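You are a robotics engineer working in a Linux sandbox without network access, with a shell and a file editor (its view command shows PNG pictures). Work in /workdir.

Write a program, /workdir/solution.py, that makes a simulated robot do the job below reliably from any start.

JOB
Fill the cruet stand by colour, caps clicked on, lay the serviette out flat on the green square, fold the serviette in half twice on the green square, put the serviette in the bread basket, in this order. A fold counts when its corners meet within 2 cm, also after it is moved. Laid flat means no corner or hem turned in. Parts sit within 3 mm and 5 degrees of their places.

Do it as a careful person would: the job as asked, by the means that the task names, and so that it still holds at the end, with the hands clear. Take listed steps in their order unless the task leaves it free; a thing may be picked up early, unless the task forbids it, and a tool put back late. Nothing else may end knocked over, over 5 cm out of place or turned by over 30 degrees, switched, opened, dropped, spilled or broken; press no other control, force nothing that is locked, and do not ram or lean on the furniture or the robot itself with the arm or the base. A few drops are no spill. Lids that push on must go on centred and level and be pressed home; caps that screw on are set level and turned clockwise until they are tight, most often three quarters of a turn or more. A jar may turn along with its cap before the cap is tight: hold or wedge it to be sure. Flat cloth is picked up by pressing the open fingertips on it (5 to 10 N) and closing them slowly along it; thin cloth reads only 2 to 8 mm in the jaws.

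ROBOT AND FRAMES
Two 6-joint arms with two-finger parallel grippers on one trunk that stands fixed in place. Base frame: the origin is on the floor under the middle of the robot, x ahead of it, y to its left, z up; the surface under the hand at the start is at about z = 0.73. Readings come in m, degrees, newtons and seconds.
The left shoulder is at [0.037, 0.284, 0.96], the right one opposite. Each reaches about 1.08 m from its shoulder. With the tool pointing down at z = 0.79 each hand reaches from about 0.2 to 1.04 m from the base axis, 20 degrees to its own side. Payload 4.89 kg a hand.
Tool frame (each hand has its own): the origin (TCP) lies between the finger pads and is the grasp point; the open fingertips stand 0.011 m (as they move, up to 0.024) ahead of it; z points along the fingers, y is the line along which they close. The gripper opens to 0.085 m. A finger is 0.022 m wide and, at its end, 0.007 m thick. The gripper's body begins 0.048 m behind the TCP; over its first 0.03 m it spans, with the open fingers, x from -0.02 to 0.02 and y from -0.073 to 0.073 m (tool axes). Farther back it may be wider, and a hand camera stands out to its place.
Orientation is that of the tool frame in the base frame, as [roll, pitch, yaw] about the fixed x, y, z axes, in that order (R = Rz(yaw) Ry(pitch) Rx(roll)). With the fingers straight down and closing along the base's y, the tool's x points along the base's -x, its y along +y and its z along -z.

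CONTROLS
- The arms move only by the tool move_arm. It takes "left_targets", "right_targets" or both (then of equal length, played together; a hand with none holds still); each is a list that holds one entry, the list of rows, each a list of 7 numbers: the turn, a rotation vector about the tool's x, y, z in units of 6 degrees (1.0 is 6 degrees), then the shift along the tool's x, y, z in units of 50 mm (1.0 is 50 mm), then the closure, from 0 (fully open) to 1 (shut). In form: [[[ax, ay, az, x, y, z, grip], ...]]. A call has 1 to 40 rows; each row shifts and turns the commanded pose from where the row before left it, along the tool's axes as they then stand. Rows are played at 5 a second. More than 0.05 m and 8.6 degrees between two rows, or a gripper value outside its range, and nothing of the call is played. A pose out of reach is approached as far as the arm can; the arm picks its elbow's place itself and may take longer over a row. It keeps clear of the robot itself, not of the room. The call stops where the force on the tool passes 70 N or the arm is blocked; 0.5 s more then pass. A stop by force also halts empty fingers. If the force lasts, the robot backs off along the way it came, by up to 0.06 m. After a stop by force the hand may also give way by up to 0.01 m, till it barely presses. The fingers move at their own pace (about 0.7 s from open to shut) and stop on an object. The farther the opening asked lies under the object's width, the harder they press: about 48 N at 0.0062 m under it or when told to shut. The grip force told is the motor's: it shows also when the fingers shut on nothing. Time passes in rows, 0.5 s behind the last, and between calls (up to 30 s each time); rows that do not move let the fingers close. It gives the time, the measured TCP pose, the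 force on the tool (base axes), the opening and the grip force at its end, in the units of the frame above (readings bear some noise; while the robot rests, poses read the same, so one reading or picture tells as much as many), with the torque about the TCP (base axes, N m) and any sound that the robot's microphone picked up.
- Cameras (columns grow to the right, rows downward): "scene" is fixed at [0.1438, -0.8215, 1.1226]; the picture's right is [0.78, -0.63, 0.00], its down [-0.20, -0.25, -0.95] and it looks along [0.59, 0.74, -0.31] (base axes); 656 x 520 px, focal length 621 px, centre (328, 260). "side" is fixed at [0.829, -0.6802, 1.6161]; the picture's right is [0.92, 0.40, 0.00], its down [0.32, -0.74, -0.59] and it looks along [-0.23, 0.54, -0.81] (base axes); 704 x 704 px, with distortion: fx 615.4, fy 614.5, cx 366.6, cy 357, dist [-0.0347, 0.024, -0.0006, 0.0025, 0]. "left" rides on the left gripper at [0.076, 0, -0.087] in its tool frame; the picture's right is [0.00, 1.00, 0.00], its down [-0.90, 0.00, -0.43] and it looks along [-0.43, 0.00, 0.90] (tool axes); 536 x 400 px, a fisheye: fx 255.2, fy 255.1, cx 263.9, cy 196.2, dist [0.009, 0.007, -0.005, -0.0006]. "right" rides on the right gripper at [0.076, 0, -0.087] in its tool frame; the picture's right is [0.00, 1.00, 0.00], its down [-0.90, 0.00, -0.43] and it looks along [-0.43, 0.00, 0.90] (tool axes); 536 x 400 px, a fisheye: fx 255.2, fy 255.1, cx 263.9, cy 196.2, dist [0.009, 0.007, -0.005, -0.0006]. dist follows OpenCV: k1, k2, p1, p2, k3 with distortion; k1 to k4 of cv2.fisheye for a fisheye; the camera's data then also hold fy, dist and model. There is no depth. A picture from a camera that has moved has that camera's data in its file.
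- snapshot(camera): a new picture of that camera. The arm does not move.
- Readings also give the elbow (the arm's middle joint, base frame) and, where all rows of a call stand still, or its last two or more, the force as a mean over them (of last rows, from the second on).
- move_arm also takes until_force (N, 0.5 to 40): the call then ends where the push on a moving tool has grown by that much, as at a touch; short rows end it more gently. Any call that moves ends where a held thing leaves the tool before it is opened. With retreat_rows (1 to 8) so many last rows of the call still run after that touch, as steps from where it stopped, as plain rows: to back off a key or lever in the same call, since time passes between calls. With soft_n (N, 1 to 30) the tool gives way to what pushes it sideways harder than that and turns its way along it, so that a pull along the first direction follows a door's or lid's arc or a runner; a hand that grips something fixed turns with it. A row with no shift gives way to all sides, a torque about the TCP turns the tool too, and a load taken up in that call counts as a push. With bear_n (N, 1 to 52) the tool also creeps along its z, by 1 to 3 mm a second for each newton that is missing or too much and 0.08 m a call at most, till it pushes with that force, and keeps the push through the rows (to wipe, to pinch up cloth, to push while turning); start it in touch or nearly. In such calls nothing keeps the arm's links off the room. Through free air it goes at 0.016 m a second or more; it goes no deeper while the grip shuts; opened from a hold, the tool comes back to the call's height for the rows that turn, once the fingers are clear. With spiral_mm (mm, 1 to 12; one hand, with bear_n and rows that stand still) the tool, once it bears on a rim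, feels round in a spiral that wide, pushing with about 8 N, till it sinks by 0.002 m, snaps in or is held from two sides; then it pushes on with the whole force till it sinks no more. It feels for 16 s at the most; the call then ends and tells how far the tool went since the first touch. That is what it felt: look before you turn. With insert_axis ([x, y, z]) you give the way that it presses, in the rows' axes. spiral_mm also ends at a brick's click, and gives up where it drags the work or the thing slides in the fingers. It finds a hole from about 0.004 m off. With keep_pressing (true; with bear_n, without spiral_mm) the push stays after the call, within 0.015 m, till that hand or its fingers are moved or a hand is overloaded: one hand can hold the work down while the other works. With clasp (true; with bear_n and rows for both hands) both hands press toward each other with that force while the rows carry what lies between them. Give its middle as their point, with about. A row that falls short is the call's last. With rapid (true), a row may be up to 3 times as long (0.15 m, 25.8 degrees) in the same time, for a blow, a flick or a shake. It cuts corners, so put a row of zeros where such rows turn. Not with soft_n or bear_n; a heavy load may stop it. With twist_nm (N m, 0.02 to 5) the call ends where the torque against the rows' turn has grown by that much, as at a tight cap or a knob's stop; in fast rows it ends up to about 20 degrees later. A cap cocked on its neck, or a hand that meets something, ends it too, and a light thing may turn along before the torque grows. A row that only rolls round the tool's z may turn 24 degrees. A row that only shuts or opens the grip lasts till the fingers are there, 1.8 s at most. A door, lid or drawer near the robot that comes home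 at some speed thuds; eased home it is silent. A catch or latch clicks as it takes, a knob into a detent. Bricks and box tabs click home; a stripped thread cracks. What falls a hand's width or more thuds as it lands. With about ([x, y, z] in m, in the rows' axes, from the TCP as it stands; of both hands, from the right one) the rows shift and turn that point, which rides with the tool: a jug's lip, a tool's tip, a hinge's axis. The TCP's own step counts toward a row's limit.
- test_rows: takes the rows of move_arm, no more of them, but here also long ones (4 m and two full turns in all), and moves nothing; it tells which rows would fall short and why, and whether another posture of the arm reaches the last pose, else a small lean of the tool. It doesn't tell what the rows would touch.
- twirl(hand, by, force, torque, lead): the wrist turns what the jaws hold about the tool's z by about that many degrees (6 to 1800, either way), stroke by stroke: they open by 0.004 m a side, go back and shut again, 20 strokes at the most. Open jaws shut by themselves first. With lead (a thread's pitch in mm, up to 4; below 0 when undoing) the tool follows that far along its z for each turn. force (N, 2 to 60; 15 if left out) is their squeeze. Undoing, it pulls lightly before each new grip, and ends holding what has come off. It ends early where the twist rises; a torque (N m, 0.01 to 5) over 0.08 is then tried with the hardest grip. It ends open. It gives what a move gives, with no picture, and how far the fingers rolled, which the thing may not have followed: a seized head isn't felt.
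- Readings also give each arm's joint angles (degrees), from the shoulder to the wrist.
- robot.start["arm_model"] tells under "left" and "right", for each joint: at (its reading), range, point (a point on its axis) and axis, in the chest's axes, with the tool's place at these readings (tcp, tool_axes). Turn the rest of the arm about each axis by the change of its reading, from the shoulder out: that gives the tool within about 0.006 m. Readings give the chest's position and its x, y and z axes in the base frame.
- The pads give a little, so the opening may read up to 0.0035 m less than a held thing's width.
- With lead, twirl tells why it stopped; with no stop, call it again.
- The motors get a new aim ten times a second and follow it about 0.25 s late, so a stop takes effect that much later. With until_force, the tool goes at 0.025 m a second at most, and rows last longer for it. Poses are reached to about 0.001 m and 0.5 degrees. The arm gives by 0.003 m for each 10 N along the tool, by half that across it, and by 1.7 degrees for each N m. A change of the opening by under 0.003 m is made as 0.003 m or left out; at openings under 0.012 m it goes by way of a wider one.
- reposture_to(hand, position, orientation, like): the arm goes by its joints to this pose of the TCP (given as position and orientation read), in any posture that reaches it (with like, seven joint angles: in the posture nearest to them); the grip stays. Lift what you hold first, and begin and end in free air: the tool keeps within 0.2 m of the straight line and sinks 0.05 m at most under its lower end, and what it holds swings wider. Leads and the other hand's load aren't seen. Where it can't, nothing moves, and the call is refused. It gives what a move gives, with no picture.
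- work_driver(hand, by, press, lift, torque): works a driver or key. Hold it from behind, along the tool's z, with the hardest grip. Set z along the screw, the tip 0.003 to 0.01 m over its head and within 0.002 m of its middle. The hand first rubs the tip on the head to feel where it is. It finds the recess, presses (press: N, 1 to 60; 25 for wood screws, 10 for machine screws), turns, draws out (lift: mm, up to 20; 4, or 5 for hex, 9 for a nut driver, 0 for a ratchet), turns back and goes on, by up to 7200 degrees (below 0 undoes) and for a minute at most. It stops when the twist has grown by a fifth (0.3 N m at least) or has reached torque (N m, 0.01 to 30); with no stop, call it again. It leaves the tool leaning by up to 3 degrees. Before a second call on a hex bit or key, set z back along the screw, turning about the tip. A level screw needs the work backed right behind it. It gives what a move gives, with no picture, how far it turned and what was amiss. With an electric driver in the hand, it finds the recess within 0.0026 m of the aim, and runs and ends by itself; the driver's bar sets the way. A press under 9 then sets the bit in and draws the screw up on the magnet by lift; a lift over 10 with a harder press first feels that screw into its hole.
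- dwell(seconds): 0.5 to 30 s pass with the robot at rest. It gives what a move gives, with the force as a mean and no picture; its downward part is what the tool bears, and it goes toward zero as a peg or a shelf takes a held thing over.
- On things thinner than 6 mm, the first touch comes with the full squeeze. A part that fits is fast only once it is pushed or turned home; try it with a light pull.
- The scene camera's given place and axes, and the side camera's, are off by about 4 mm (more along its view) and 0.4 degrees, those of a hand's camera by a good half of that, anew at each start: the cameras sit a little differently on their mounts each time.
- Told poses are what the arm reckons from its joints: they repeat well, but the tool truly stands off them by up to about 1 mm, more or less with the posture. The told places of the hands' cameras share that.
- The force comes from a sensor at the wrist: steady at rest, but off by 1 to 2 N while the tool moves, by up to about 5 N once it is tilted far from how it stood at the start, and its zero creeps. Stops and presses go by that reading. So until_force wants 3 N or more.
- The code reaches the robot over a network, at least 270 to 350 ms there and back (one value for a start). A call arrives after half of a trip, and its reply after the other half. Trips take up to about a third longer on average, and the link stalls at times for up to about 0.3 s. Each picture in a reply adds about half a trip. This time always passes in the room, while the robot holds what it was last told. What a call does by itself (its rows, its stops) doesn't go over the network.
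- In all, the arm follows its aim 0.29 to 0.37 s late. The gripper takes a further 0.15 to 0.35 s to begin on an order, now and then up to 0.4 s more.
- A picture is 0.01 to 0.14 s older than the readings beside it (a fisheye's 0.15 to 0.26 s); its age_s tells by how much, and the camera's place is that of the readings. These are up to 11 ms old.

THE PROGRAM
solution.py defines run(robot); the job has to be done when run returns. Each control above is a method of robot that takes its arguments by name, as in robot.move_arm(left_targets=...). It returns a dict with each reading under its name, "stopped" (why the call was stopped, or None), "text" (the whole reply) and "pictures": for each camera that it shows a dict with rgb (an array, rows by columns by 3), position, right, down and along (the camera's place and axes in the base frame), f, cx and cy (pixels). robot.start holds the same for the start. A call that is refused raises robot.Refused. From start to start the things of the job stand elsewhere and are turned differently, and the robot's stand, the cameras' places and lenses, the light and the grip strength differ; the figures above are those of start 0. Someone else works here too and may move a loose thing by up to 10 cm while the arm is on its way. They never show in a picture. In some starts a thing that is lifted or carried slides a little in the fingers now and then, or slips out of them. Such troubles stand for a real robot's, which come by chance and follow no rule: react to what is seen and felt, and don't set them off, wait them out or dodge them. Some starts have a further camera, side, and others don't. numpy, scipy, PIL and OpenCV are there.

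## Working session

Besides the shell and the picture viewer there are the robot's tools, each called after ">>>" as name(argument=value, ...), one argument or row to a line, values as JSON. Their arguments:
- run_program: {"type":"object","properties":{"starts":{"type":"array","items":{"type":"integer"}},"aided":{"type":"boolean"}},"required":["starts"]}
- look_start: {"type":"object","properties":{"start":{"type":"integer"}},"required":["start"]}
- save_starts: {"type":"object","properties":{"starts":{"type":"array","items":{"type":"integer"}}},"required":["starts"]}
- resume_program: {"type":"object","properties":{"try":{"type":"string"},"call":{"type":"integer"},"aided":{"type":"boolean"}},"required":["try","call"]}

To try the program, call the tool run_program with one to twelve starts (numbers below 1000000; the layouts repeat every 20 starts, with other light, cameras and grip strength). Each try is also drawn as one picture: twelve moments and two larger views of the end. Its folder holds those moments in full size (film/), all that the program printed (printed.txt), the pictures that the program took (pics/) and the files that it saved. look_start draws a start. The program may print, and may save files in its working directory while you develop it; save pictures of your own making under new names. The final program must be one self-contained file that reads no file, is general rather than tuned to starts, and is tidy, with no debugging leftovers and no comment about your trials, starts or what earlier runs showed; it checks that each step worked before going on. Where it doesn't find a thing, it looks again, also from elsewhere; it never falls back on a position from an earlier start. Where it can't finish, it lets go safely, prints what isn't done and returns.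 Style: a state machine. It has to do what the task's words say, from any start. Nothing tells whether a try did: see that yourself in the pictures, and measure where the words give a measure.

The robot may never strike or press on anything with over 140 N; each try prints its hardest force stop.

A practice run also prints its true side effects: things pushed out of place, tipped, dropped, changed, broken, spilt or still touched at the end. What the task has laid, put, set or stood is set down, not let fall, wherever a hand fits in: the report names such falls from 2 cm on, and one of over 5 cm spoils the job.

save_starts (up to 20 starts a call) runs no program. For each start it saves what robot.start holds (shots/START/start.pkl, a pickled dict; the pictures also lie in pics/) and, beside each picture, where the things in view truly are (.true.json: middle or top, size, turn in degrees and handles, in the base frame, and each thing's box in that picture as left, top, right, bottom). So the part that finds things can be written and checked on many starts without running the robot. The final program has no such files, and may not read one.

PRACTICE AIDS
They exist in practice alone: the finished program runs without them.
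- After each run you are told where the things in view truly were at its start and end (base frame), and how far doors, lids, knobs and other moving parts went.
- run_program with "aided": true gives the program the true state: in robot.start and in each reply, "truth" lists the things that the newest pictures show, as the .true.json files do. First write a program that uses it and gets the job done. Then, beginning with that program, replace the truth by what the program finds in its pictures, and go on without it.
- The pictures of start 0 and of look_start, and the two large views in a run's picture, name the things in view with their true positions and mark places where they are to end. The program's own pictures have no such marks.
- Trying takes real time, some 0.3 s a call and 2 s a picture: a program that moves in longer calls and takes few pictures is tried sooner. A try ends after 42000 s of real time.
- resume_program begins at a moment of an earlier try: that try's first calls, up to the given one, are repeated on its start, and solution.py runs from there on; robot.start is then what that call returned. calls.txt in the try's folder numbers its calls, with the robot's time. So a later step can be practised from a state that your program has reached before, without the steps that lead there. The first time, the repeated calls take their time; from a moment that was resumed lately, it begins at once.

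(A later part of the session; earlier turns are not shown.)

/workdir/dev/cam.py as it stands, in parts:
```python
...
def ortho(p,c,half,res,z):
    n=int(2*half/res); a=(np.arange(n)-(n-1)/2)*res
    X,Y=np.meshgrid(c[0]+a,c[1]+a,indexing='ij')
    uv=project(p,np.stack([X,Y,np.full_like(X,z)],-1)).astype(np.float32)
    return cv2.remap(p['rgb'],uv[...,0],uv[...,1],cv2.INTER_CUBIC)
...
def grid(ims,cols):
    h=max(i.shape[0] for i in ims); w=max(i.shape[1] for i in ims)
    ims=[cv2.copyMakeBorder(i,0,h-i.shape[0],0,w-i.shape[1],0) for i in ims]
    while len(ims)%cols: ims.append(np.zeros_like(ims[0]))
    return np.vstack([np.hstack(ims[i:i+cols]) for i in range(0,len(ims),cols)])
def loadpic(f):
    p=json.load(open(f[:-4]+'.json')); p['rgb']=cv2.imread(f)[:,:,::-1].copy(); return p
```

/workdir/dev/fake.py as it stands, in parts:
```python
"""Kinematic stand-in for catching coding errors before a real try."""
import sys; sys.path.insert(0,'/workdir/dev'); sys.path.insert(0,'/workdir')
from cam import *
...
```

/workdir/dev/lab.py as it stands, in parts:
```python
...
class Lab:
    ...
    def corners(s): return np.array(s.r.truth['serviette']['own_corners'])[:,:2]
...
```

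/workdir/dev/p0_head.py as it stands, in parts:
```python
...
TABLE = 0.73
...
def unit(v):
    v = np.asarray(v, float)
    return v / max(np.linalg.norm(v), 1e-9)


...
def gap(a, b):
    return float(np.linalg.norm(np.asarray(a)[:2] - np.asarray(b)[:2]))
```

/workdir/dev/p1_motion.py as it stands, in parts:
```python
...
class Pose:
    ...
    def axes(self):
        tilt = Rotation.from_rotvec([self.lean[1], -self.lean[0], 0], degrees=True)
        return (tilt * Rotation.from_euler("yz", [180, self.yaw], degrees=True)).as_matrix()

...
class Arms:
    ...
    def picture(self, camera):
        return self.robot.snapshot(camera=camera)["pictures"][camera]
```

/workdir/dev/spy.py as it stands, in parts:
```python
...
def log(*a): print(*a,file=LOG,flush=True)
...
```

View /tmp/a.png

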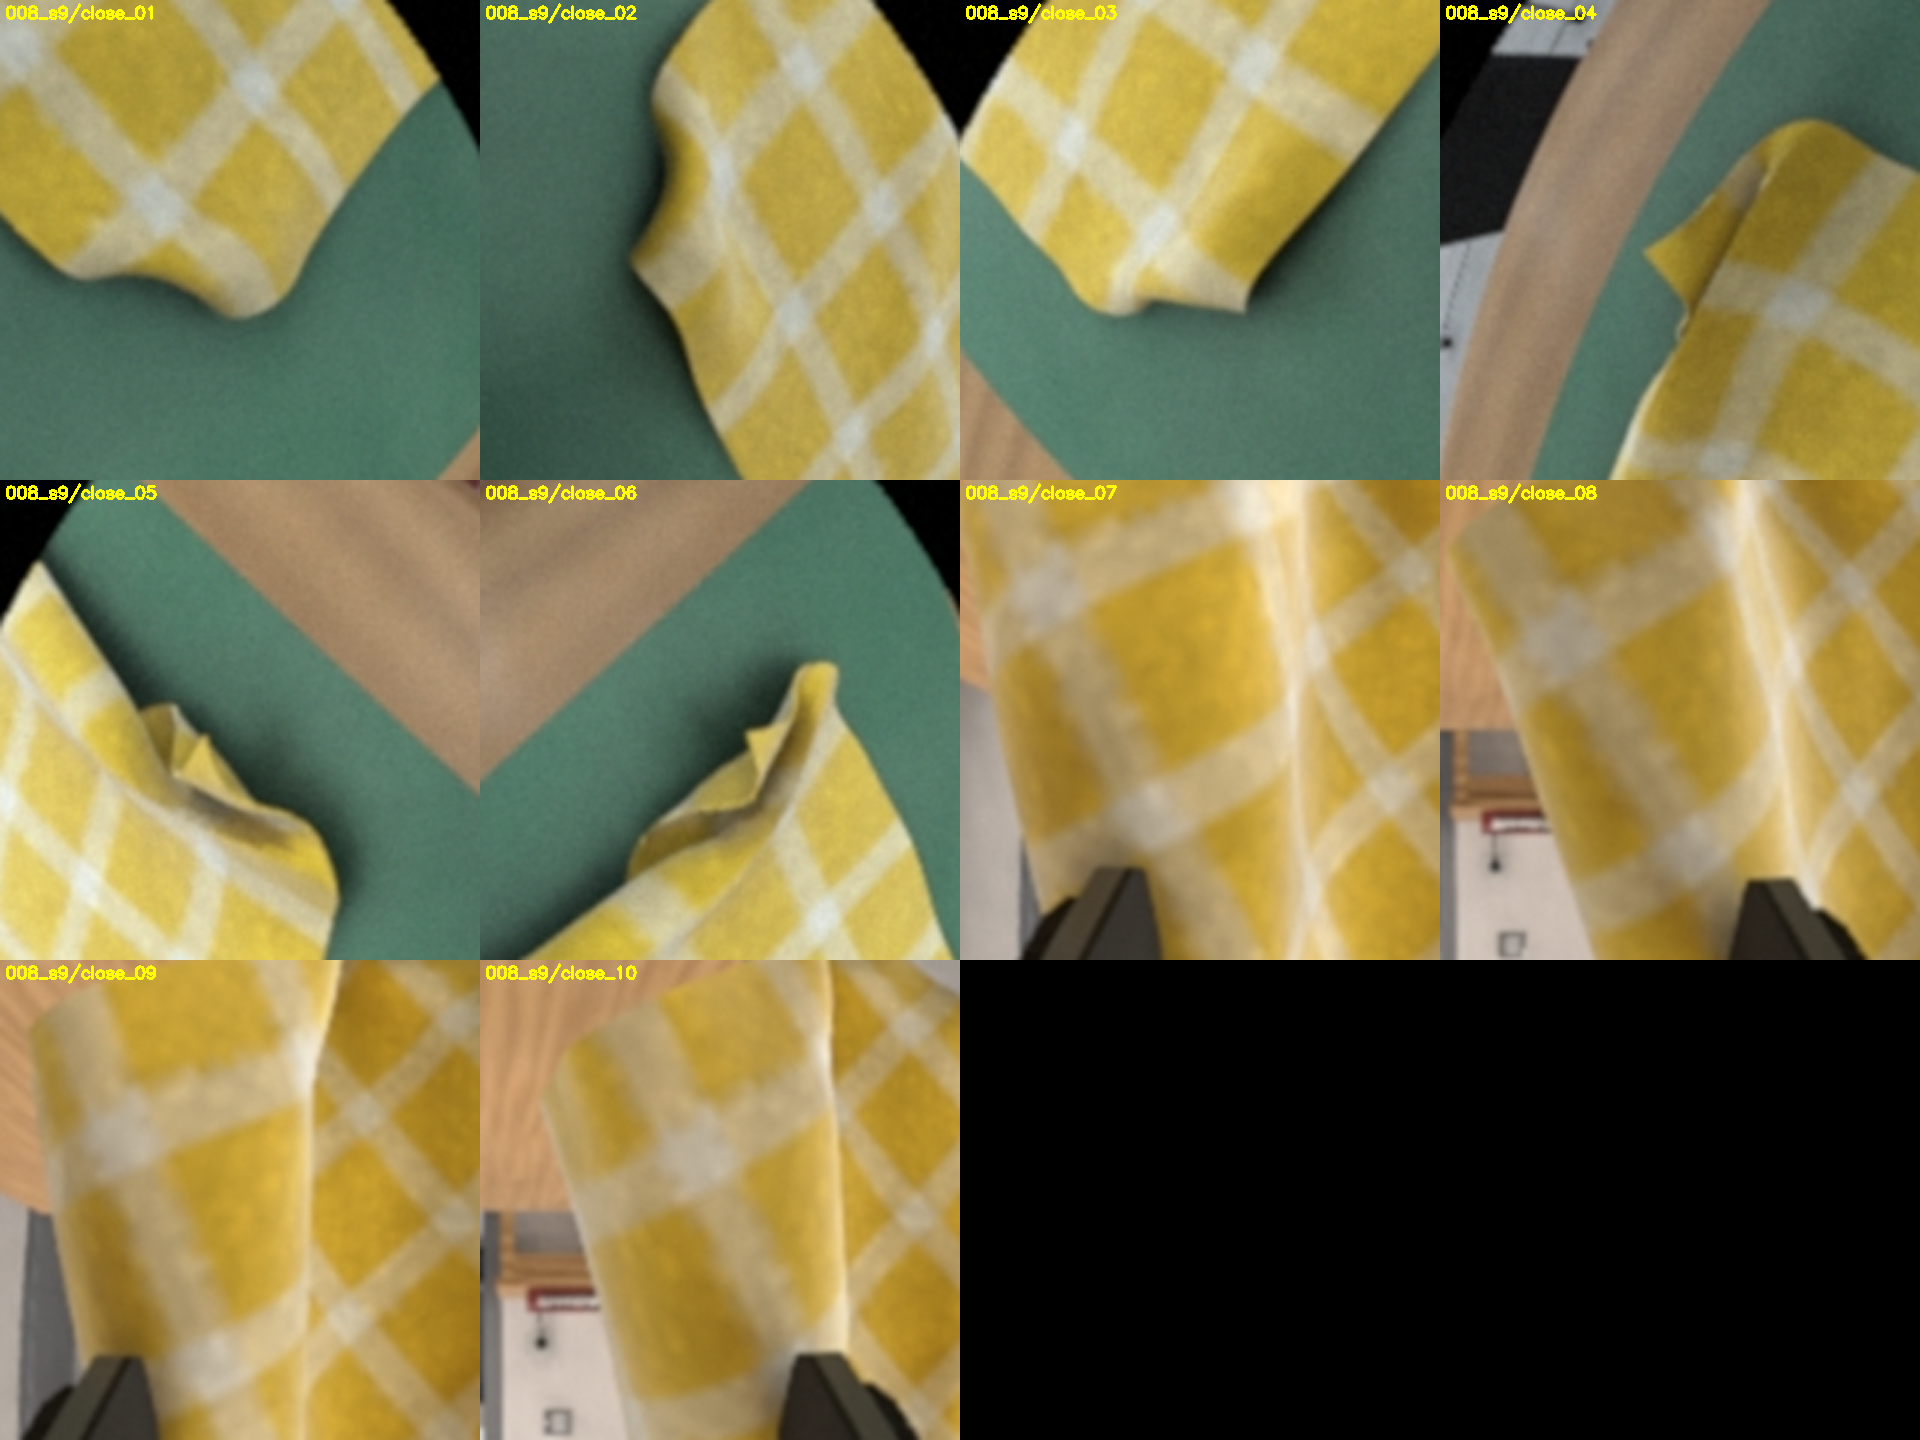

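```bash
cd /workdir; cat > dev/data.py <<'E'
import sys,glob,ast,re,os; sys.path.insert(0,'/workdir/dev')
from cam import *
def looks004():
    for s in range(12):
        fs=sorted(glob.glob(f'/workdir/runs/004_start{s}/pics/*_left.png'))[1:]
        ls=[l for l in open(f'/workdir/runs/004_start{s}/printed.txt') if l.startswith('LOOK')]
        for f,l in zip(fs,ls): yield f'{s}{l.split()[1]}',loadpic(f),np.array(ast.literal_eval(l[l.index('[['):]))
E
python3 - <<'E'
import sys; sys.path.insert(0,'dev')
from data import *
D={k:(p,C) for k,p,C in looks004()}
ims=[]
for k in ('9r1','7r2','5r3','3r2','4r2','9r2'):
    p,C=D[k]; c=(C[:,:2].max(0)+C[:,:2].min(0))/2
    i=ortho(p,c,0.18,0.0006,0.731)[:,:,::-1].copy()
    for n,q in enumerate(C):
        j=((np.array(q[:2])-c+0.18)/0.0006)[::-1].astype(int); cv2.circle(i,tuple(map(int,j)),3,(255,0,0),1); cv2.putText(i,str(n),tuple(map(int,j+4)),0,0.5,(255,0,0),1)
    cv2.putText(i,k,(5,20),0,0.7,(0,0,255),2); ims.append(i)
cv2.imwrite('/tmp/a.png',grid(ims,3))
E
```

```text
(no output)
```

View /tmp/a.png

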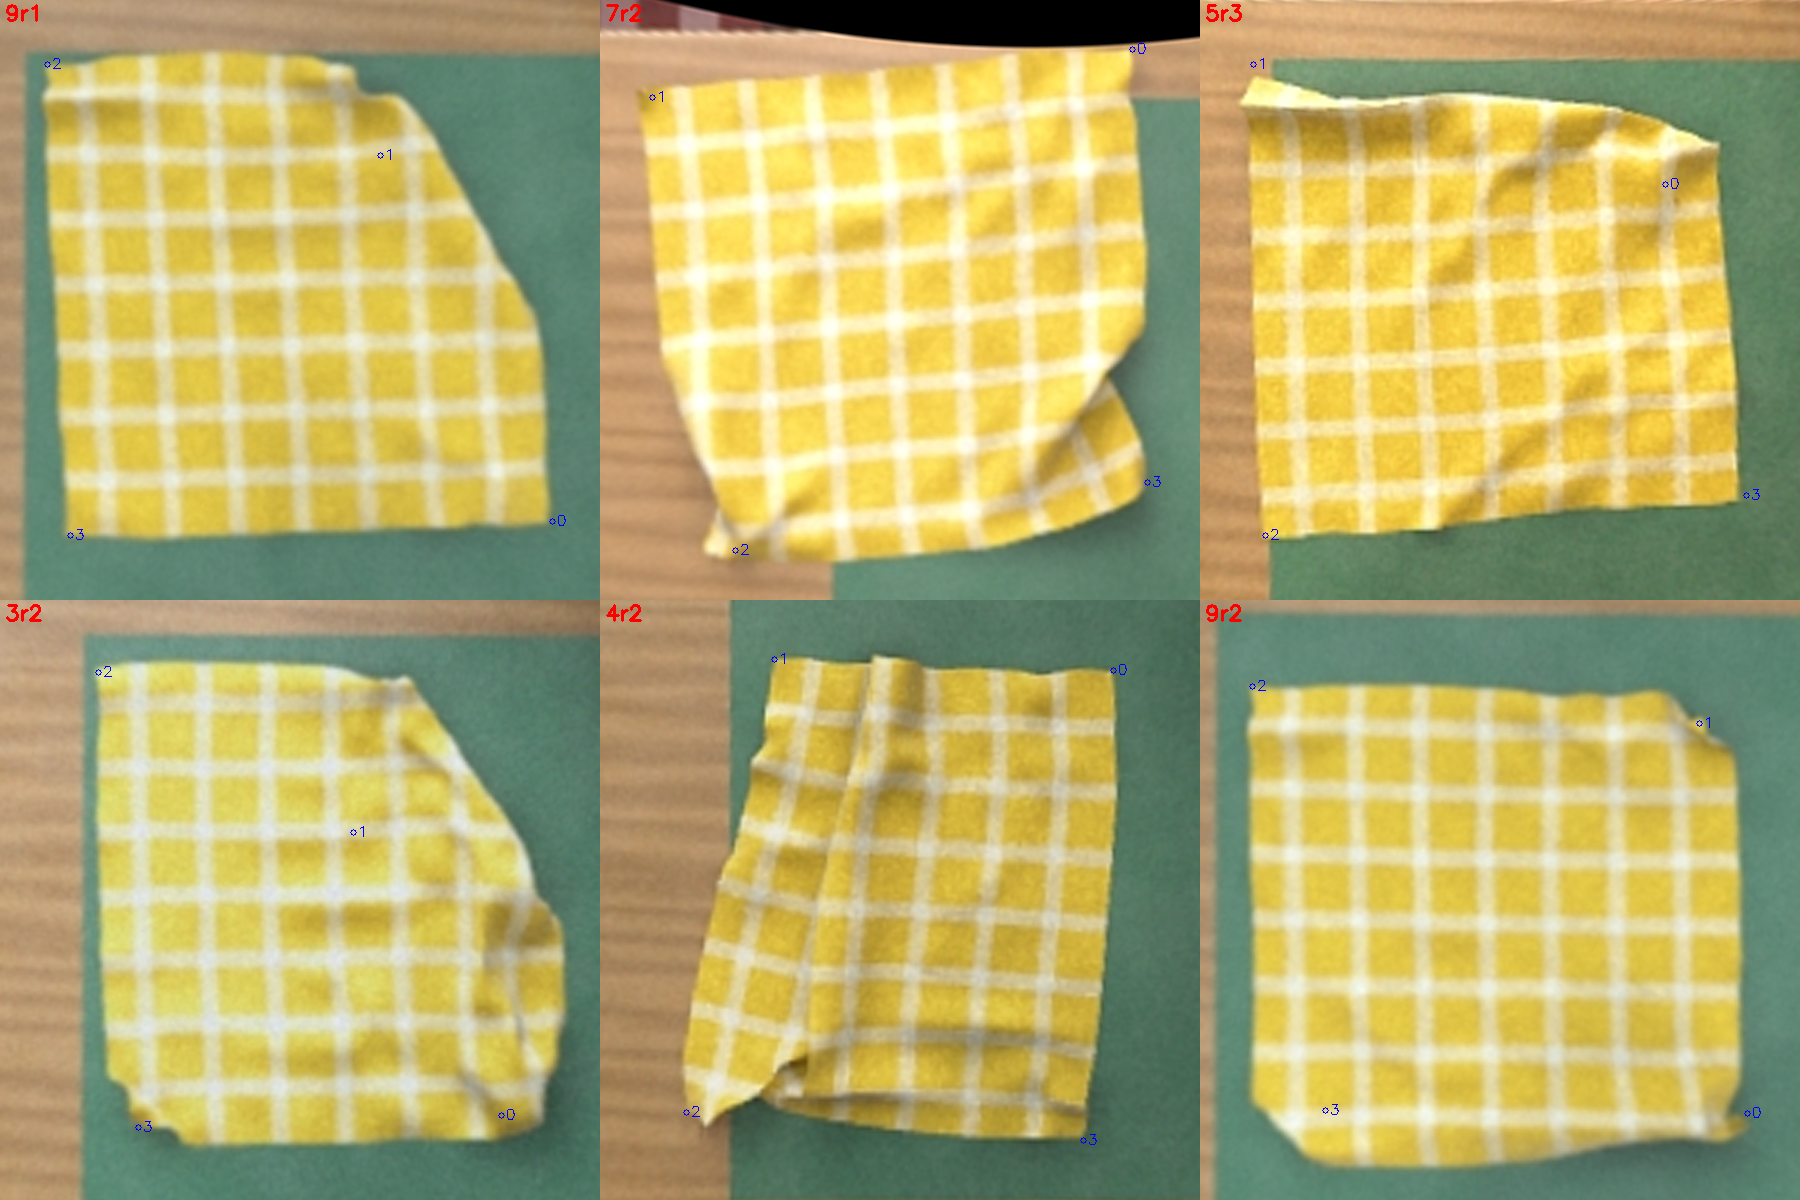

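```bash
cd /workdir; cat > dev/p2_vision.py <<'E'
# ---------------------------------------------------------------- pictures

CAMERA_AT = np.array([0.076, 0.0, -0.087])      # a hand's camera in its tool frame
CLEAR_ROWS = 222                                # rows below this show the hand's own fingers


class View:
    """One picture from a hand's fisheye camera; mount is a correction of the camera's told place."""

    def __init__(self, picture, mount=np.zeros(6)):
        self.picture = picture
        self.rgb = np.ascontiguousarray(picture["rgb"])
        told = np.array([picture[k] for k in ("right", "down", "along")], float).T
        told = Rotation.from_matrix(told).as_matrix()
        self.axes = told @ Rotation.from_rotvec(mount[:3]).as_matrix()
        self.eye = np.array(picture["position"], float) + told @ mount[3:]
        self.focal = np.array([picture["f"], picture["fy"]])
        self.middle = np.array([picture["cx"], picture["cy"]])

    def bent(self, angle):
        k, square = self.picture["dist"], angle * angle
        return angle * (1 + square * (k[0] + square * (k[1] + square * (k[2] + square * k[3]))))

    def pixels(self, points):
        local = (points - self.eye) @ self.axes
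        off = np.maximum(np.hypot(local[..., 0], local[..., 1]), 1e-9)
        return local[..., :2] * (self.bent(np.arctan2(off, local[..., 2])) / off)[..., None] * self.focal + self.middle

    def points(self, pixels, z):
        """Where the rays through the pixels meet the level z."""
        flat = (pixels - self.middle) / self.focal
        off = np.maximum(np.linalg.norm(flat, axis=-1), 1e-9)
        angle = off
        for _ in range(4):
            angle = angle + off - self.bent(angle)
        rays = np.concatenate([flat * (np.sin(angle) / off)[..., None], np.cos(angle)[..., None]], -1) @ self.axes.T
        return self.eye[:2] + rays[..., :2] * ((z - self.eye[2]) / rays[..., 2])[..., None]


def tones(rgb):
    """Log green over red, log blue over green and log green."""
    level = np.log(rgb + 4.0)
    return np.stack([level[..., 1] - level[..., 0], level[..., 2] - level[..., 1], level[..., 1]], -1)


class Plan:
    """A view redrawn as a map of one level; its tones are taken relative to the table's wood."""

    def __init__(self, view, centre, half, z=TABLE + 0.001, cell=0.001):
        count = int(2 * half / cell)
        self.view, self.cell, self.origin = view, cell, np.asarray(centre[:2]) - cell * (count - 1) / 2
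        self.xy = self.origin + cell * np.moveaxis(np.indices((count, count)), 0, -1)
        uv = view.pixels(np.dstack([self.xy, np.full((count, count), z)])).astype(np.float32)
        self.rgb = cv2.remap(view.rgb, uv[..., 0], uv[..., 1], cv2.INTER_CUBIC).astype(np.float32)
        self.seen = (uv[..., 1] > 2) & (uv[..., 1] < CLEAR_ROWS) & (np.linalg.norm(uv - view.middle, axis=-1) < 245)
        tone = tones(cv2.GaussianBlur(self.rgb, (0, 0), 0.0012 / cell)) - self.wood(view)
        self.green, self.blue, self.light = np.moveaxis(tone, -1, 0)

    @staticmethod
    def wood(view):
        tone = tones(cv2.blur(view.rgb[:CLEAR_ROWS], (3, 3))[::2, ::2].astype(np.float32)).reshape(-1, 3)
        like = tone[(tone[:, 0] > -0.38) & (tone[:, 0] < -0.13) & (tone[:, 1] > -0.52) & (tone[:, 1] < -0.13)
                    & (tone[:, 2] > 4.0)]
        return np.median(like, 0) if len(like) > 200 else np.array([-0.24, -0.32, 4.9])

    def sample(self, layer, points):
        cells = (np.asarray(points) - self.origin) / self.cell
        return ndimage.map_coordinates(layer.astype(np.float32), np.moveaxis(np.atleast_2d(cells), -1, 0), order=1)

    def tidy(self, mask, close, thin):
        disc = lambda size: cv2.getStructuringElement(cv2.MORPH_ELLIPSE, (int(size / self.cell) | 1,) * 2)
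        mask = cv2.morphologyEx((mask & self.seen).astype(np.uint8), cv2.MORPH_CLOSE, disc(close))
        return cv2.morphologyEx(mask, cv2.MORPH_OPEN, disc(thin)) > 0

    @staticmethod
    def best_patch(mask, weight):
        labels, count = ndimage.label(mask)
        if not count:
            return mask
        return ndimage.binary_fill_holes(labels == 1 + np.argmax(ndimage.sum(weight, labels, range(1, count + 1))))

    def outline(self, mask):
        """The edge of a patch, anticlockwise, with a point to each millimetre."""
        edge = max(cv2.findContours(mask.astype(np.uint8), cv2.RETR_EXTERNAL, cv2.CHAIN_APPROX_NONE)[0], key=len)
        edge = ndimage.gaussian_filter1d(edge[:, 0, ::-1] * self.cell + self.origin, 1.0, axis=0, mode="wrap")
        if np.sum(edge[:, 0] * np.roll(edge[:, 1], -1) - edge[:, 1] * np.roll(edge[:, 0], -1)) < 0:
            edge = edge[::-1]
        run = np.r_[0, np.cumsum(np.linalg.norm(np.diff(edge, axis=0), axis=1))]
        return np.stack([np.interp(np.arange(0, run[-1], 0.001), run, edge[:, k]) for k in (0, 1)], -1)


E
cat > dev/p3_cloth_vision.py <<'E'
# ---------------------------------------------------------------- finding the serviette

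SIDE = 0.29                 # the serviette's side
CHECK = 0.039               # the pitch of its white lines
MARGINS = (0.023, 0.033)    # from a hem to the first white line, on opposite sides


@dataclass
class Corner:
    """A corner of the cloth's outline; ahead and behind lead along its hems, anticlockwise and clockwise."""
    tip: np.ndarray
    ahead: np.ndarray
    behind: np.ndarray
    blunt: float
    margins: tuple = (0.0, 0.0)
    match: float = 0.0
    height: float = 0.0

    @property
    def inward(self):
        return unit(self.ahead + self.behind)


class Cloth:
    """The serviette as seen from above: its patch, its outline and those of its own corners that lie free."""

    def __init__(self, plan, other=None):
        self.plan = plan
        yellow = (plan.blue < -0.3) & (plan.green > 0) & (plan.green < 0.27)
        like = (plan.green - 0.2 * plan.blue > 0.085) & (plan.green < 0.34) & ((plan.blue < -0.12) | (plan.light > 0.05))
        self.mask = plan.best_patch(plan.tidy(like, 0.005, 0.005), yellow)
        self.area = self.mask.sum() * plan.cell ** 2
        self.found = (self.mask & yellow).sum() * plan.cell ** 2 > 0.002
        self.corners = []
        if not self.found:
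            return
        self.points = plan.xy[self.mask]
        self.centre = self.points.mean(0)
        self.whole = plan.seen[ndimage.binary_dilation(self.mask, iterations=3)].all()
        self.outline = plan.outline(self.mask)
        self.wedges = list(self.find_wedges())
        for corner in self.wedges:
            self.read_pattern(corner)
            if other is not None:
                corner.height = self.height_at(corner, other)
        self.corners = [c for c in self.wedges if c.match > 0.7 and c.height < 0.008 and c.blunt < 0.007]

    def find_wedges(self):
        """Places where two straight stretches of the outline meet at about a right angle."""
        edge, span = self.outline, np.arange(8, 41)
        index = np.arange(len(edge))[:, None]
        sides = []
        for sign in (1, -1):
            stretch = edge[(index + sign * span) % len(edge)]
            middle = stretch.mean(1)
            way = np.einsum("k,ikj->ij", span - span.mean(), stretch)
            way /= np.linalg.norm(way, axis=1, keepdims=True)
            normal = np.stack([-way[:, 1], way[:, 0]], -1)
            sides.append((middle, way, np.einsum("ikj,ij->ik", stretch - middle[:, None], normal).std(1)))
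        (a, ahead, rough_a), (b, behind, rough_b) = sides
        sine = ahead[:, 0] * behind[:, 1] - ahead[:, 1] * behind[:, 0]
        along = ((b - a)[:, 0] * behind[:, 1] - (b - a)[:, 1] * behind[:, 0]) / np.maximum(sine, 0.1)
        tips = a + along[:, None] * ahead
        blunt = np.linalg.norm(tips - edge, axis=1)
        cost = np.where(sine > 0.88, blunt + 3 * (rough_a + rough_b), 1.0)
        for i in np.flatnonzero((cost == ndimage.minimum_filter1d(cost, 41, mode="wrap")) & (cost < 0.016)):
            yield Corner(tips[i], ahead[i], behind[i], blunt[i])

    def read_pattern(self, corner):
        """Compares the corner's print with that of the cloth's own corners."""
        steps = np.arange(0.005, 0.048, 0.0015)
        from_ahead, from_behind = np.meshgrid(steps, steps, indexing="ij")
        grid = corner.tip + from_behind[..., None] * corner.ahead + from_ahead[..., None] * corner.behind
        white = self.plan.sample(self.plan.blue, grid)
        white = unit((white - white.mean()).ravel())
        tried = [m + d for m in MARGINS for d in (-0.003, -0.0015, 0, 0.0015, 0.003)]
        for first, second in itertools.product(tried, tried):
            lines = np.exp(-((from_ahead - first) / 0.005) ** 2) + np.exp(-((from_behind - second) / 0.005) ** 2)
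            match = white @ unit((lines - lines.mean()).ravel())
            if match > corner.match:
                corner.match, corner.margins = match, (first, second)

    def height_at(self, corner, other):
        """The corner's height over the table, from its shift between two views."""
        steps = np.arange(-0.004, 0.04, 0.0015)
        grid = corner.tip + steps[:, None, None] * corner.ahead + steps[None, :, None] * corner.behind
        eye, second = self.plan.view.eye, other.view.eye
        if other.sample(other.seen, grid).min() < 0.5:
            return 0.0
        look = lambda plan, where: np.stack([plan.sample(t, where) for t in (plan.green, plan.blue)])
        here, heights = look(self.plan, grid), np.arange(-0.004, 0.035, 0.001)
        unlike = [(look(other, grid + (eye - second)[:2] * h / (eye[2] - TABLE - h)) - here).std((1, 2)).sum()
                  for h in heights]
        return float(heights[np.argmin(unlike)])

    def hems(self):
        """Pairs of free corners that belong to the same hem, in anticlockwise order."""
        for a, b in itertools.permutations(self.corners, 2):
            way = unit(b.tip - a.tip)
            aligned = min(a.ahead @ way, -b.behind @ way) > 0.78
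            same_print = abs(a.margins[0] - b.margins[1]) < 0.0065 and abs(a.margins[1] - b.margins[0]) > 0.003
            if aligned and same_print and 0.10 < gap(a.tip, b.tip) < SIDE + 0.015:
                yield a, b


E
cat > dev/t_corner.py <<'E'
import sys; sys.path.insert(0,'/workdir/dev')
from data import *
for f in('p0_head','p2_vision','p3_cloth_vision'): exec(open(f'/workdir/dev/{f}.py').read())
import time
ims=[]
for k,p,C in looks004():
    c=(C[:,:2].max(0)+C[:,:2].min(0))/2; t=time.time()
    pl=Plan(View(p),c,0.25); cl=Cloth(pl); t=time.time()-t
    if not cl.found: print(k,'none'); continue
    out=[]
    for w in cl.wedges:
        d=np.linalg.norm(C[:,:2]-w.tip,axis=1); j=d.argmin()
        out.append(f"{'*' if any(w is x for x in cl.corners) else ''}[{j} d{d[j]*1e3:.0f} m{w.match:.2f} b{w.blunt*1e3:.1f} {w.margins[0]*1e3:.0f}/{w.margins[1]*1e3:.0f}]")
    print(k,f'{t:.1f}s A{cl.area:.3f}',cl.whole,len(list(cl.hems())),*out)
E
python3 dev/t_corner.py
```

```text
0heap 0.1s A0.023 True 0 [1 d31 m0.21 b1.0 36/36] *[2 d32 m0.91 b4.2 24/34] [3 d75 m0.35 b6.6 23/23] [3 d39 m0.26 b1.2 26/26] [0 d33 m0.24 b5.9 20/20]
0r0 0.1s A0.032 True 0 *[2 d27 m0.88 b3.8 26/34] *[3 d2 m0.81 b0.9 33/26] [0 d27 m0.11 b4.2 36/20]
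0r1 0.0s A0.060 True 0 [2 d53 m0.12 b7.1 30/36] [3 d2 m0.66 b2.8 36/26] *[0 d2 m0.85 b1.2 24/26] *[1 d4 m0.91 b0.9 24/32]
0r2 0.0s A0.059 True 2 [2 d57 m0.15 b4.3 36/20] *[3 d3 m0.71 b2.8 36/26] *[0 d1 m0.75 b2.6 30/30] *[1 d3 m0.92 b0.8 24/32]
0r3 0.0s A0.060 True 2 [2 d53 m0.05 b1.7 36/20] *[3 d3 m0.78 b3.4 36/26] *[0 d5 m0.83 b4.8 30/30] *[1 d3 m0.92 b0.4 24/32]
1heap 0.0s A0.026 True 0 *[2 d33 m0.92 b6.1 23/34] *[3 d19 m0.71 b2.8 20/26] [0 d43 m0.68 b4.8 20/30] [0 d56 m0.49 b4.7 30/20]
1r0 0.0s A0.031 True 0 [1 d120 m0.62 b0.5 30/26] *[2 d2 m0.82 b3.3 24/20] [0 d41 m0.28 b3.6 26/26] [0 d50 m0.30 b6.1 33/36]
1r1 0.0s A0.041 True 0 *[1 d2 m0.93 b1.7 20/34]
1r2 0.0s A0.041 True 0 *[1 d5 m0.93 b1.6 23/34] [2 d4 m0.75 b10.3 20/24] [0 d54 m0.54 b6.9 36/20]
1r3 0.0s A0.041 True 0 *[1 d4 m0.93 b1.0 24/34] [2 d4 m0.76 b10.7 20/24] [0 d55 m0.55 b4.9 36/20]
2heap 0.0s A0.027 True 0 *[2 d40 m0.77 b3.6 24/26] [3 d3 m0.57 b4.9 26/23] [0 d48 m0.31 b2.3 24/20] [0 d51 m0.24 b4.3 36/30]
2r0 0.0s A0.041 True 1 *[2 d34 m0.83 b6.5 26/32] *[3 d2 m0.93 b2.0 34/26]
2r1 0.0s A0.041 True 1 *[2 d34 m0.83 b5.4 26/32] *[3 d1 m0.93 b2.7 34/24] [0 d49 m0.05 b7.2 22/20]
2r2 0.0s A0.040 True 1 *[2 d34 m0.80 b6.6 26/32] *[3 d1 m0.93 b2.6 34/26]
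2r3 0.0s A0.041 True 1 *[2 d33 m0.80 b3.7 23/30] *[3 d0 m0.92 b2.3 34/24] [0 d53 m0.67 b1.2 36/23]
3heap 0.0s A0.031 True 0 *[2 d2 m0.90 b2.3 24/24] [2 d100 m0.56 b4.0 26/26] [3 d15 m0.64 b2.6 30/30] [0 d47 m0.10 b2.9 20/36]
3r0 0.0s A0.027 True 0 *[2 d4 m0.89 b2.3 26/26] [2 d92 m0.61 b1.2 36/23] [0 d39 m0.43 b0.9 26/22] [0 d72 m0.41 b6.0 36/36]
3r1 0.0s A0.071 True 0 *[2 d6 m0.77 b3.5 26/22] [0 d24 m0.59 b5.3 36/30]
3r2 0.0s A0.071 True 0 *[2 d5 m0.90 b3.6 24/24] [0 d21 m0.55 b5.1 36/30]
3r3 0.0s A0.072 True 0 *[2 d2 m0.90 b0.8 24/23] [0 d20 m0.51 b3.6 36/30]
4heap 0.1s A0.025 True 0 *[2 d28 m0.87 b5.0 24/36] [2 d37 m0.65 b5.2 30/24] [3 d64 m0.58 b6.2 30/33] [3 d17 m0.66 b4.0 22/26] [1 d31 m0.16 b1.7 20/20]
4r0 0.0s A0.038 True 1 *[2 d29 m0.85 b1.9 24/34] *[3 d3 m0.85 b2.6 32/26] [0 d61 m0.45 b6.1 20/26]
4r1 0.0s A0.039 True 0 *[3 d3 m0.85 b2.2 32/26] [0 d61 m0.40 b4.9 20/26] [1 d68 m0.50 b4.2 36/20] *[2 d31 m0.72 b0.8 24/36]
4r2 0.0s A0.064 True 2 *[1 d3 m0.93 b3.5 24/33] [2 d11 m0.26 b7.3 20/26] *[3 d2 m0.88 b1.9 32/22] *[0 d3 m0.92 b5.2 34/34]
4r3 0.0s A0.067 True 1 *[1 d1 m0.83 b0.7 24/20] [2 d2 m0.70 b5.1 20/23] *[3 d2 m0.93 b1.9 33/23] *[0 d1 m0.90 b2.6 33/33]
5heap 0.0s A0.026 True 0 [2 d29 m0.63 b2.4 23/36] *[3 d3 m0.88 b2.9 30/23] [0 d53 m0.04 b1.5 20/20]
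5r0 0.0s A0.026 True 0 *[2 d43 m0.75 b5.7 24/20] [1 d75 m0.42 b4.9 20/30]
5r1 0.0s A0.054 True 0 *[1 d4 m0.93 b3.6 26/34]
5r2 0.0s A0.056 True 0 *[1 d7 m0.87 b1.4 24/26] [0 d26 m0.53 b3.8 33/36]
5r3 0.0s A0.072 True 1 *[2 d4 m0.93 b2.8 24/24] *[3 d7 m0.94 b4.0 33/26] [0 d39 m0.43 b0.2 20/33]
6heap 0.1s A0.029 True 0 [2 d21 m0.66 b2.0 22/36] [3 d97 m0.36 b3.5 20/24] *[3 d3 m0.82 b2.7 30/23] [0 d67 m0.21 b0.8 34/26] [0 d49 m0.34 b4.3 23/20] [1 d50 m0.00 b1.1 0/0]
6r0 0.0s A0.043 True 1 *[2 d3 m0.92 b1.1 24/24] *[3 d3 m0.93 b2.3 34/26] [0 d21 m0.24 b6.3 20/20] [0 d18 m0.42 b7.5 23/26]
6r1 0.0s A0.056 True 2 *[2 d5 m0.78 b0.2 26/26] *[3 d4 m0.93 b2.5 34/26] *[0 d74 m0.89 b2.8 22/36] [1 d58 m0.52 b4.3 30/30]
6r2 0.0s A0.057 True 1 *[2 d2 m0.91 b0.7 24/24] *[3 d2 m0.93 b0.6 34/24] *[0 d74 m0.91 b3.3 23/36] [1 d59 m0.46 b3.7 30/30]
6r3 0.0s A0.057 True 1 *[2 d6 m0.93 b4.3 24/23] *[3 d3 m0.94 b1.1 34/24] *[0 d76 m0.92 b4.7 23/36] [1 d60 m0.46 b3.7 30/32]
7heap 0.0s A0.029 True 0 *[2 d35 m0.79 b2.1 24/32] [3 d34 m0.42 b6.5 36/36] [0 d52 m0.37 b2.3 20/20] [0 d54 m0.07 b4.3 36/22]
7r0 0.0s A0.037 True 0 *[2 d34 m0.83 b4.5 30/36] [0 d56 m0.20 b0.5 33/20] [0 d57 m0.37 b8.5 20/36] [1 d127 m0.19 b5.0 36/36]
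7r1 0.0s A0.069 True 0 *[1 d11 m0.76 b6.9 24/36] [2 d21 m0.04 b4.3 20/36] [3 d16 m0.58 b7.0 23/32] [0 d5 m0.65 b6.8 30/22]
7r2 0.0s A0.081 False 1 *[1 d11 m0.92 b3.4 26/34] [2 d19 m0.61 b2.4 20/36] *[3 d9 m0.75 b4.1 33/30] *[0 d3 m0.90 b0.8 30/33]
7r3 0.0s A0.081 True 1 *[1 d9 m0.93 b3.5 24/33] [2 d21 m0.46 b5.7 20/36] [3 d12 m0.68 b2.0 32/30] *[0 d0 m0.90 b2.2 32/32]
8heap 0.0s A0.026 True 0 [2 d18 m0.59 b3.5 23/36] [3 d85 m0.38 b9.2 26/20] [0 d57 m0.23 b6.7 30/20]
8r0 0.0s A0.041 True 1 *[2 d2 m0.80 b2.9 23/23] *[3 d5 m0.86 b5.1 36/26]
8r1 0.0s A0.069 True 1 *[2 d5 m0.84 b3.7 26/20] *[3 d4 m0.88 b0.3 36/30] [0 d33 m0.46 b4.6 36/30] [1 d82 m0.36 b1.1 20/26]
8r2 0.0s A0.065 True 0 *[3 d4 m0.90 b3.8 36/26] [0 d33 m0.44 b5.7 36/34] [1 d63 m0.35 b5.2 20/22]
8r3 0.0s A0.064 True 0 [2 d8 m0.70 b4.9 20/22] *[3 d4 m0.86 b3.4 33/24] [0 d23 m0.31 b3.2 36/34]
9heap 0.0s A0.030 True 0 [1 d10 m0.16 b1.5 36/24] *[2 d22 m0.80 b4.1 23/36] [0 d25 m0.25 b4.3 20/30] [0 d49 m0.45 b4.0 36/24]
9r0 0.0s A0.043 True 0 [1 d68 m0.66 b5.1 24/30] *[2 d2 m0.90 b2.6 23/24] [0 d59 m0.44 b7.0 26/20]
9r1 0.0s A0.076 True 2 *[2 d3 m0.87 b1.4 24/20] *[3 d2 m0.92 b1.4 34/26] *[0 d3 m0.91 b5.2 32/33] [1 d39 m0.41 b8.1 34/20] [1 d62 m0.42 b9.6 26/20]
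9r2 0.0s A0.081 True 0 *[2 d0 m0.91 b0.4 26/23] [0 d18 m0.27 b4.4 26/20]
9r3 0.0s A0.076 True 0 *[2 d7 m0.84 b1.8 26/30] *[0 d1 m0.91 b3.3 33/32] [1 d34 m0.59 b0.2 26/34]
10heap 0.0s A0.031 True 0 [1 d28 m0.00 b5.9 0/0] [2 d25 m0.64 b2.4 23/36] *[3 d3 m0.75 b3.3 32/23] [0 d8 m0.18 b6.1 33/36] [0 d47 m0.17 b2.7 36/33]
10r0 0.1s A0.046 True 1 *[2 d4 m0.94 b1.0 24/24] [2 d101 m0.59 b5.1 34/26] *[3 d5 m0.93 b3.0 34/26] [0 d37 m0.25 b1.9 34/20] [0 d2 m0.68 b3.5 30/32]
10r1 0.0s A0.061 True 1 *[2 d6 m0.71 b1.1 26/24] *[3 d7 m0.93 b2.7 34/26] [0 d16 m0.38 b5.1 36/36] [1 d38 m0.64 b2.0 26/36]
10r2 0.0s A0.061 True 1 *[2 d8 m0.83 b5.4 26/26] *[3 d5 m0.93 b1.4 34/24] [0 d15 m0.38 b4.4 36/36] [1 d40 m0.65 b2.4 26/36]
10r3 0.0s A0.062 True 0 *[3 d2 m0.91 b2.1 32/24] [1 d39 m0.66 b1.1 26/36] *[2 d5 m0.78 b0.5 26/30]
11heap 0.0s A0.027 True 0 [2 d21 m0.56 b4.2 24/36] [3 d2 m0.61 b4.1 23/23] [0 d44 m0.17 b4.4 36/26]
11r0 0.0s A0.028 True 1 *[2 d3 m0.93 b0.8 26/24] *[3 d81 m0.74 b3.4 33/26] [0 d5 m0.45 b0.7 20/33] [0 d34 m0.38 b4.3 22/20]
11r1 0.0s A0.052 True 0 [2 d1 m0.44 b0.2 36/26] [3 d78 m0.64 b2.6 23/26] [0 d2 m0.34 b6.5 26/36] [0 d28 m0.60 b7.2 36/36] *[1 d5 m0.92 b4.0 26/34]
11r2 0.0s A0.052 True 1 *[2 d1 m0.74 b0.2 24/24] [3 d85 m0.61 b1.5 20/30] [0 d3 m0.22 b2.7 34/23] [0 d31 m0.22 b7.5 34/36] *[1 d7 m0.92 b3.2 24/33]
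11r3 0.0s A0.052 True 1 *[2 d1 m0.79 b0.2 26/24] [3 d84 m0.62 b1.6 20/30] [0 d9 m0.47 b0.5 36/24] *[1 d10 m0.76 b4.7 24/20]
```

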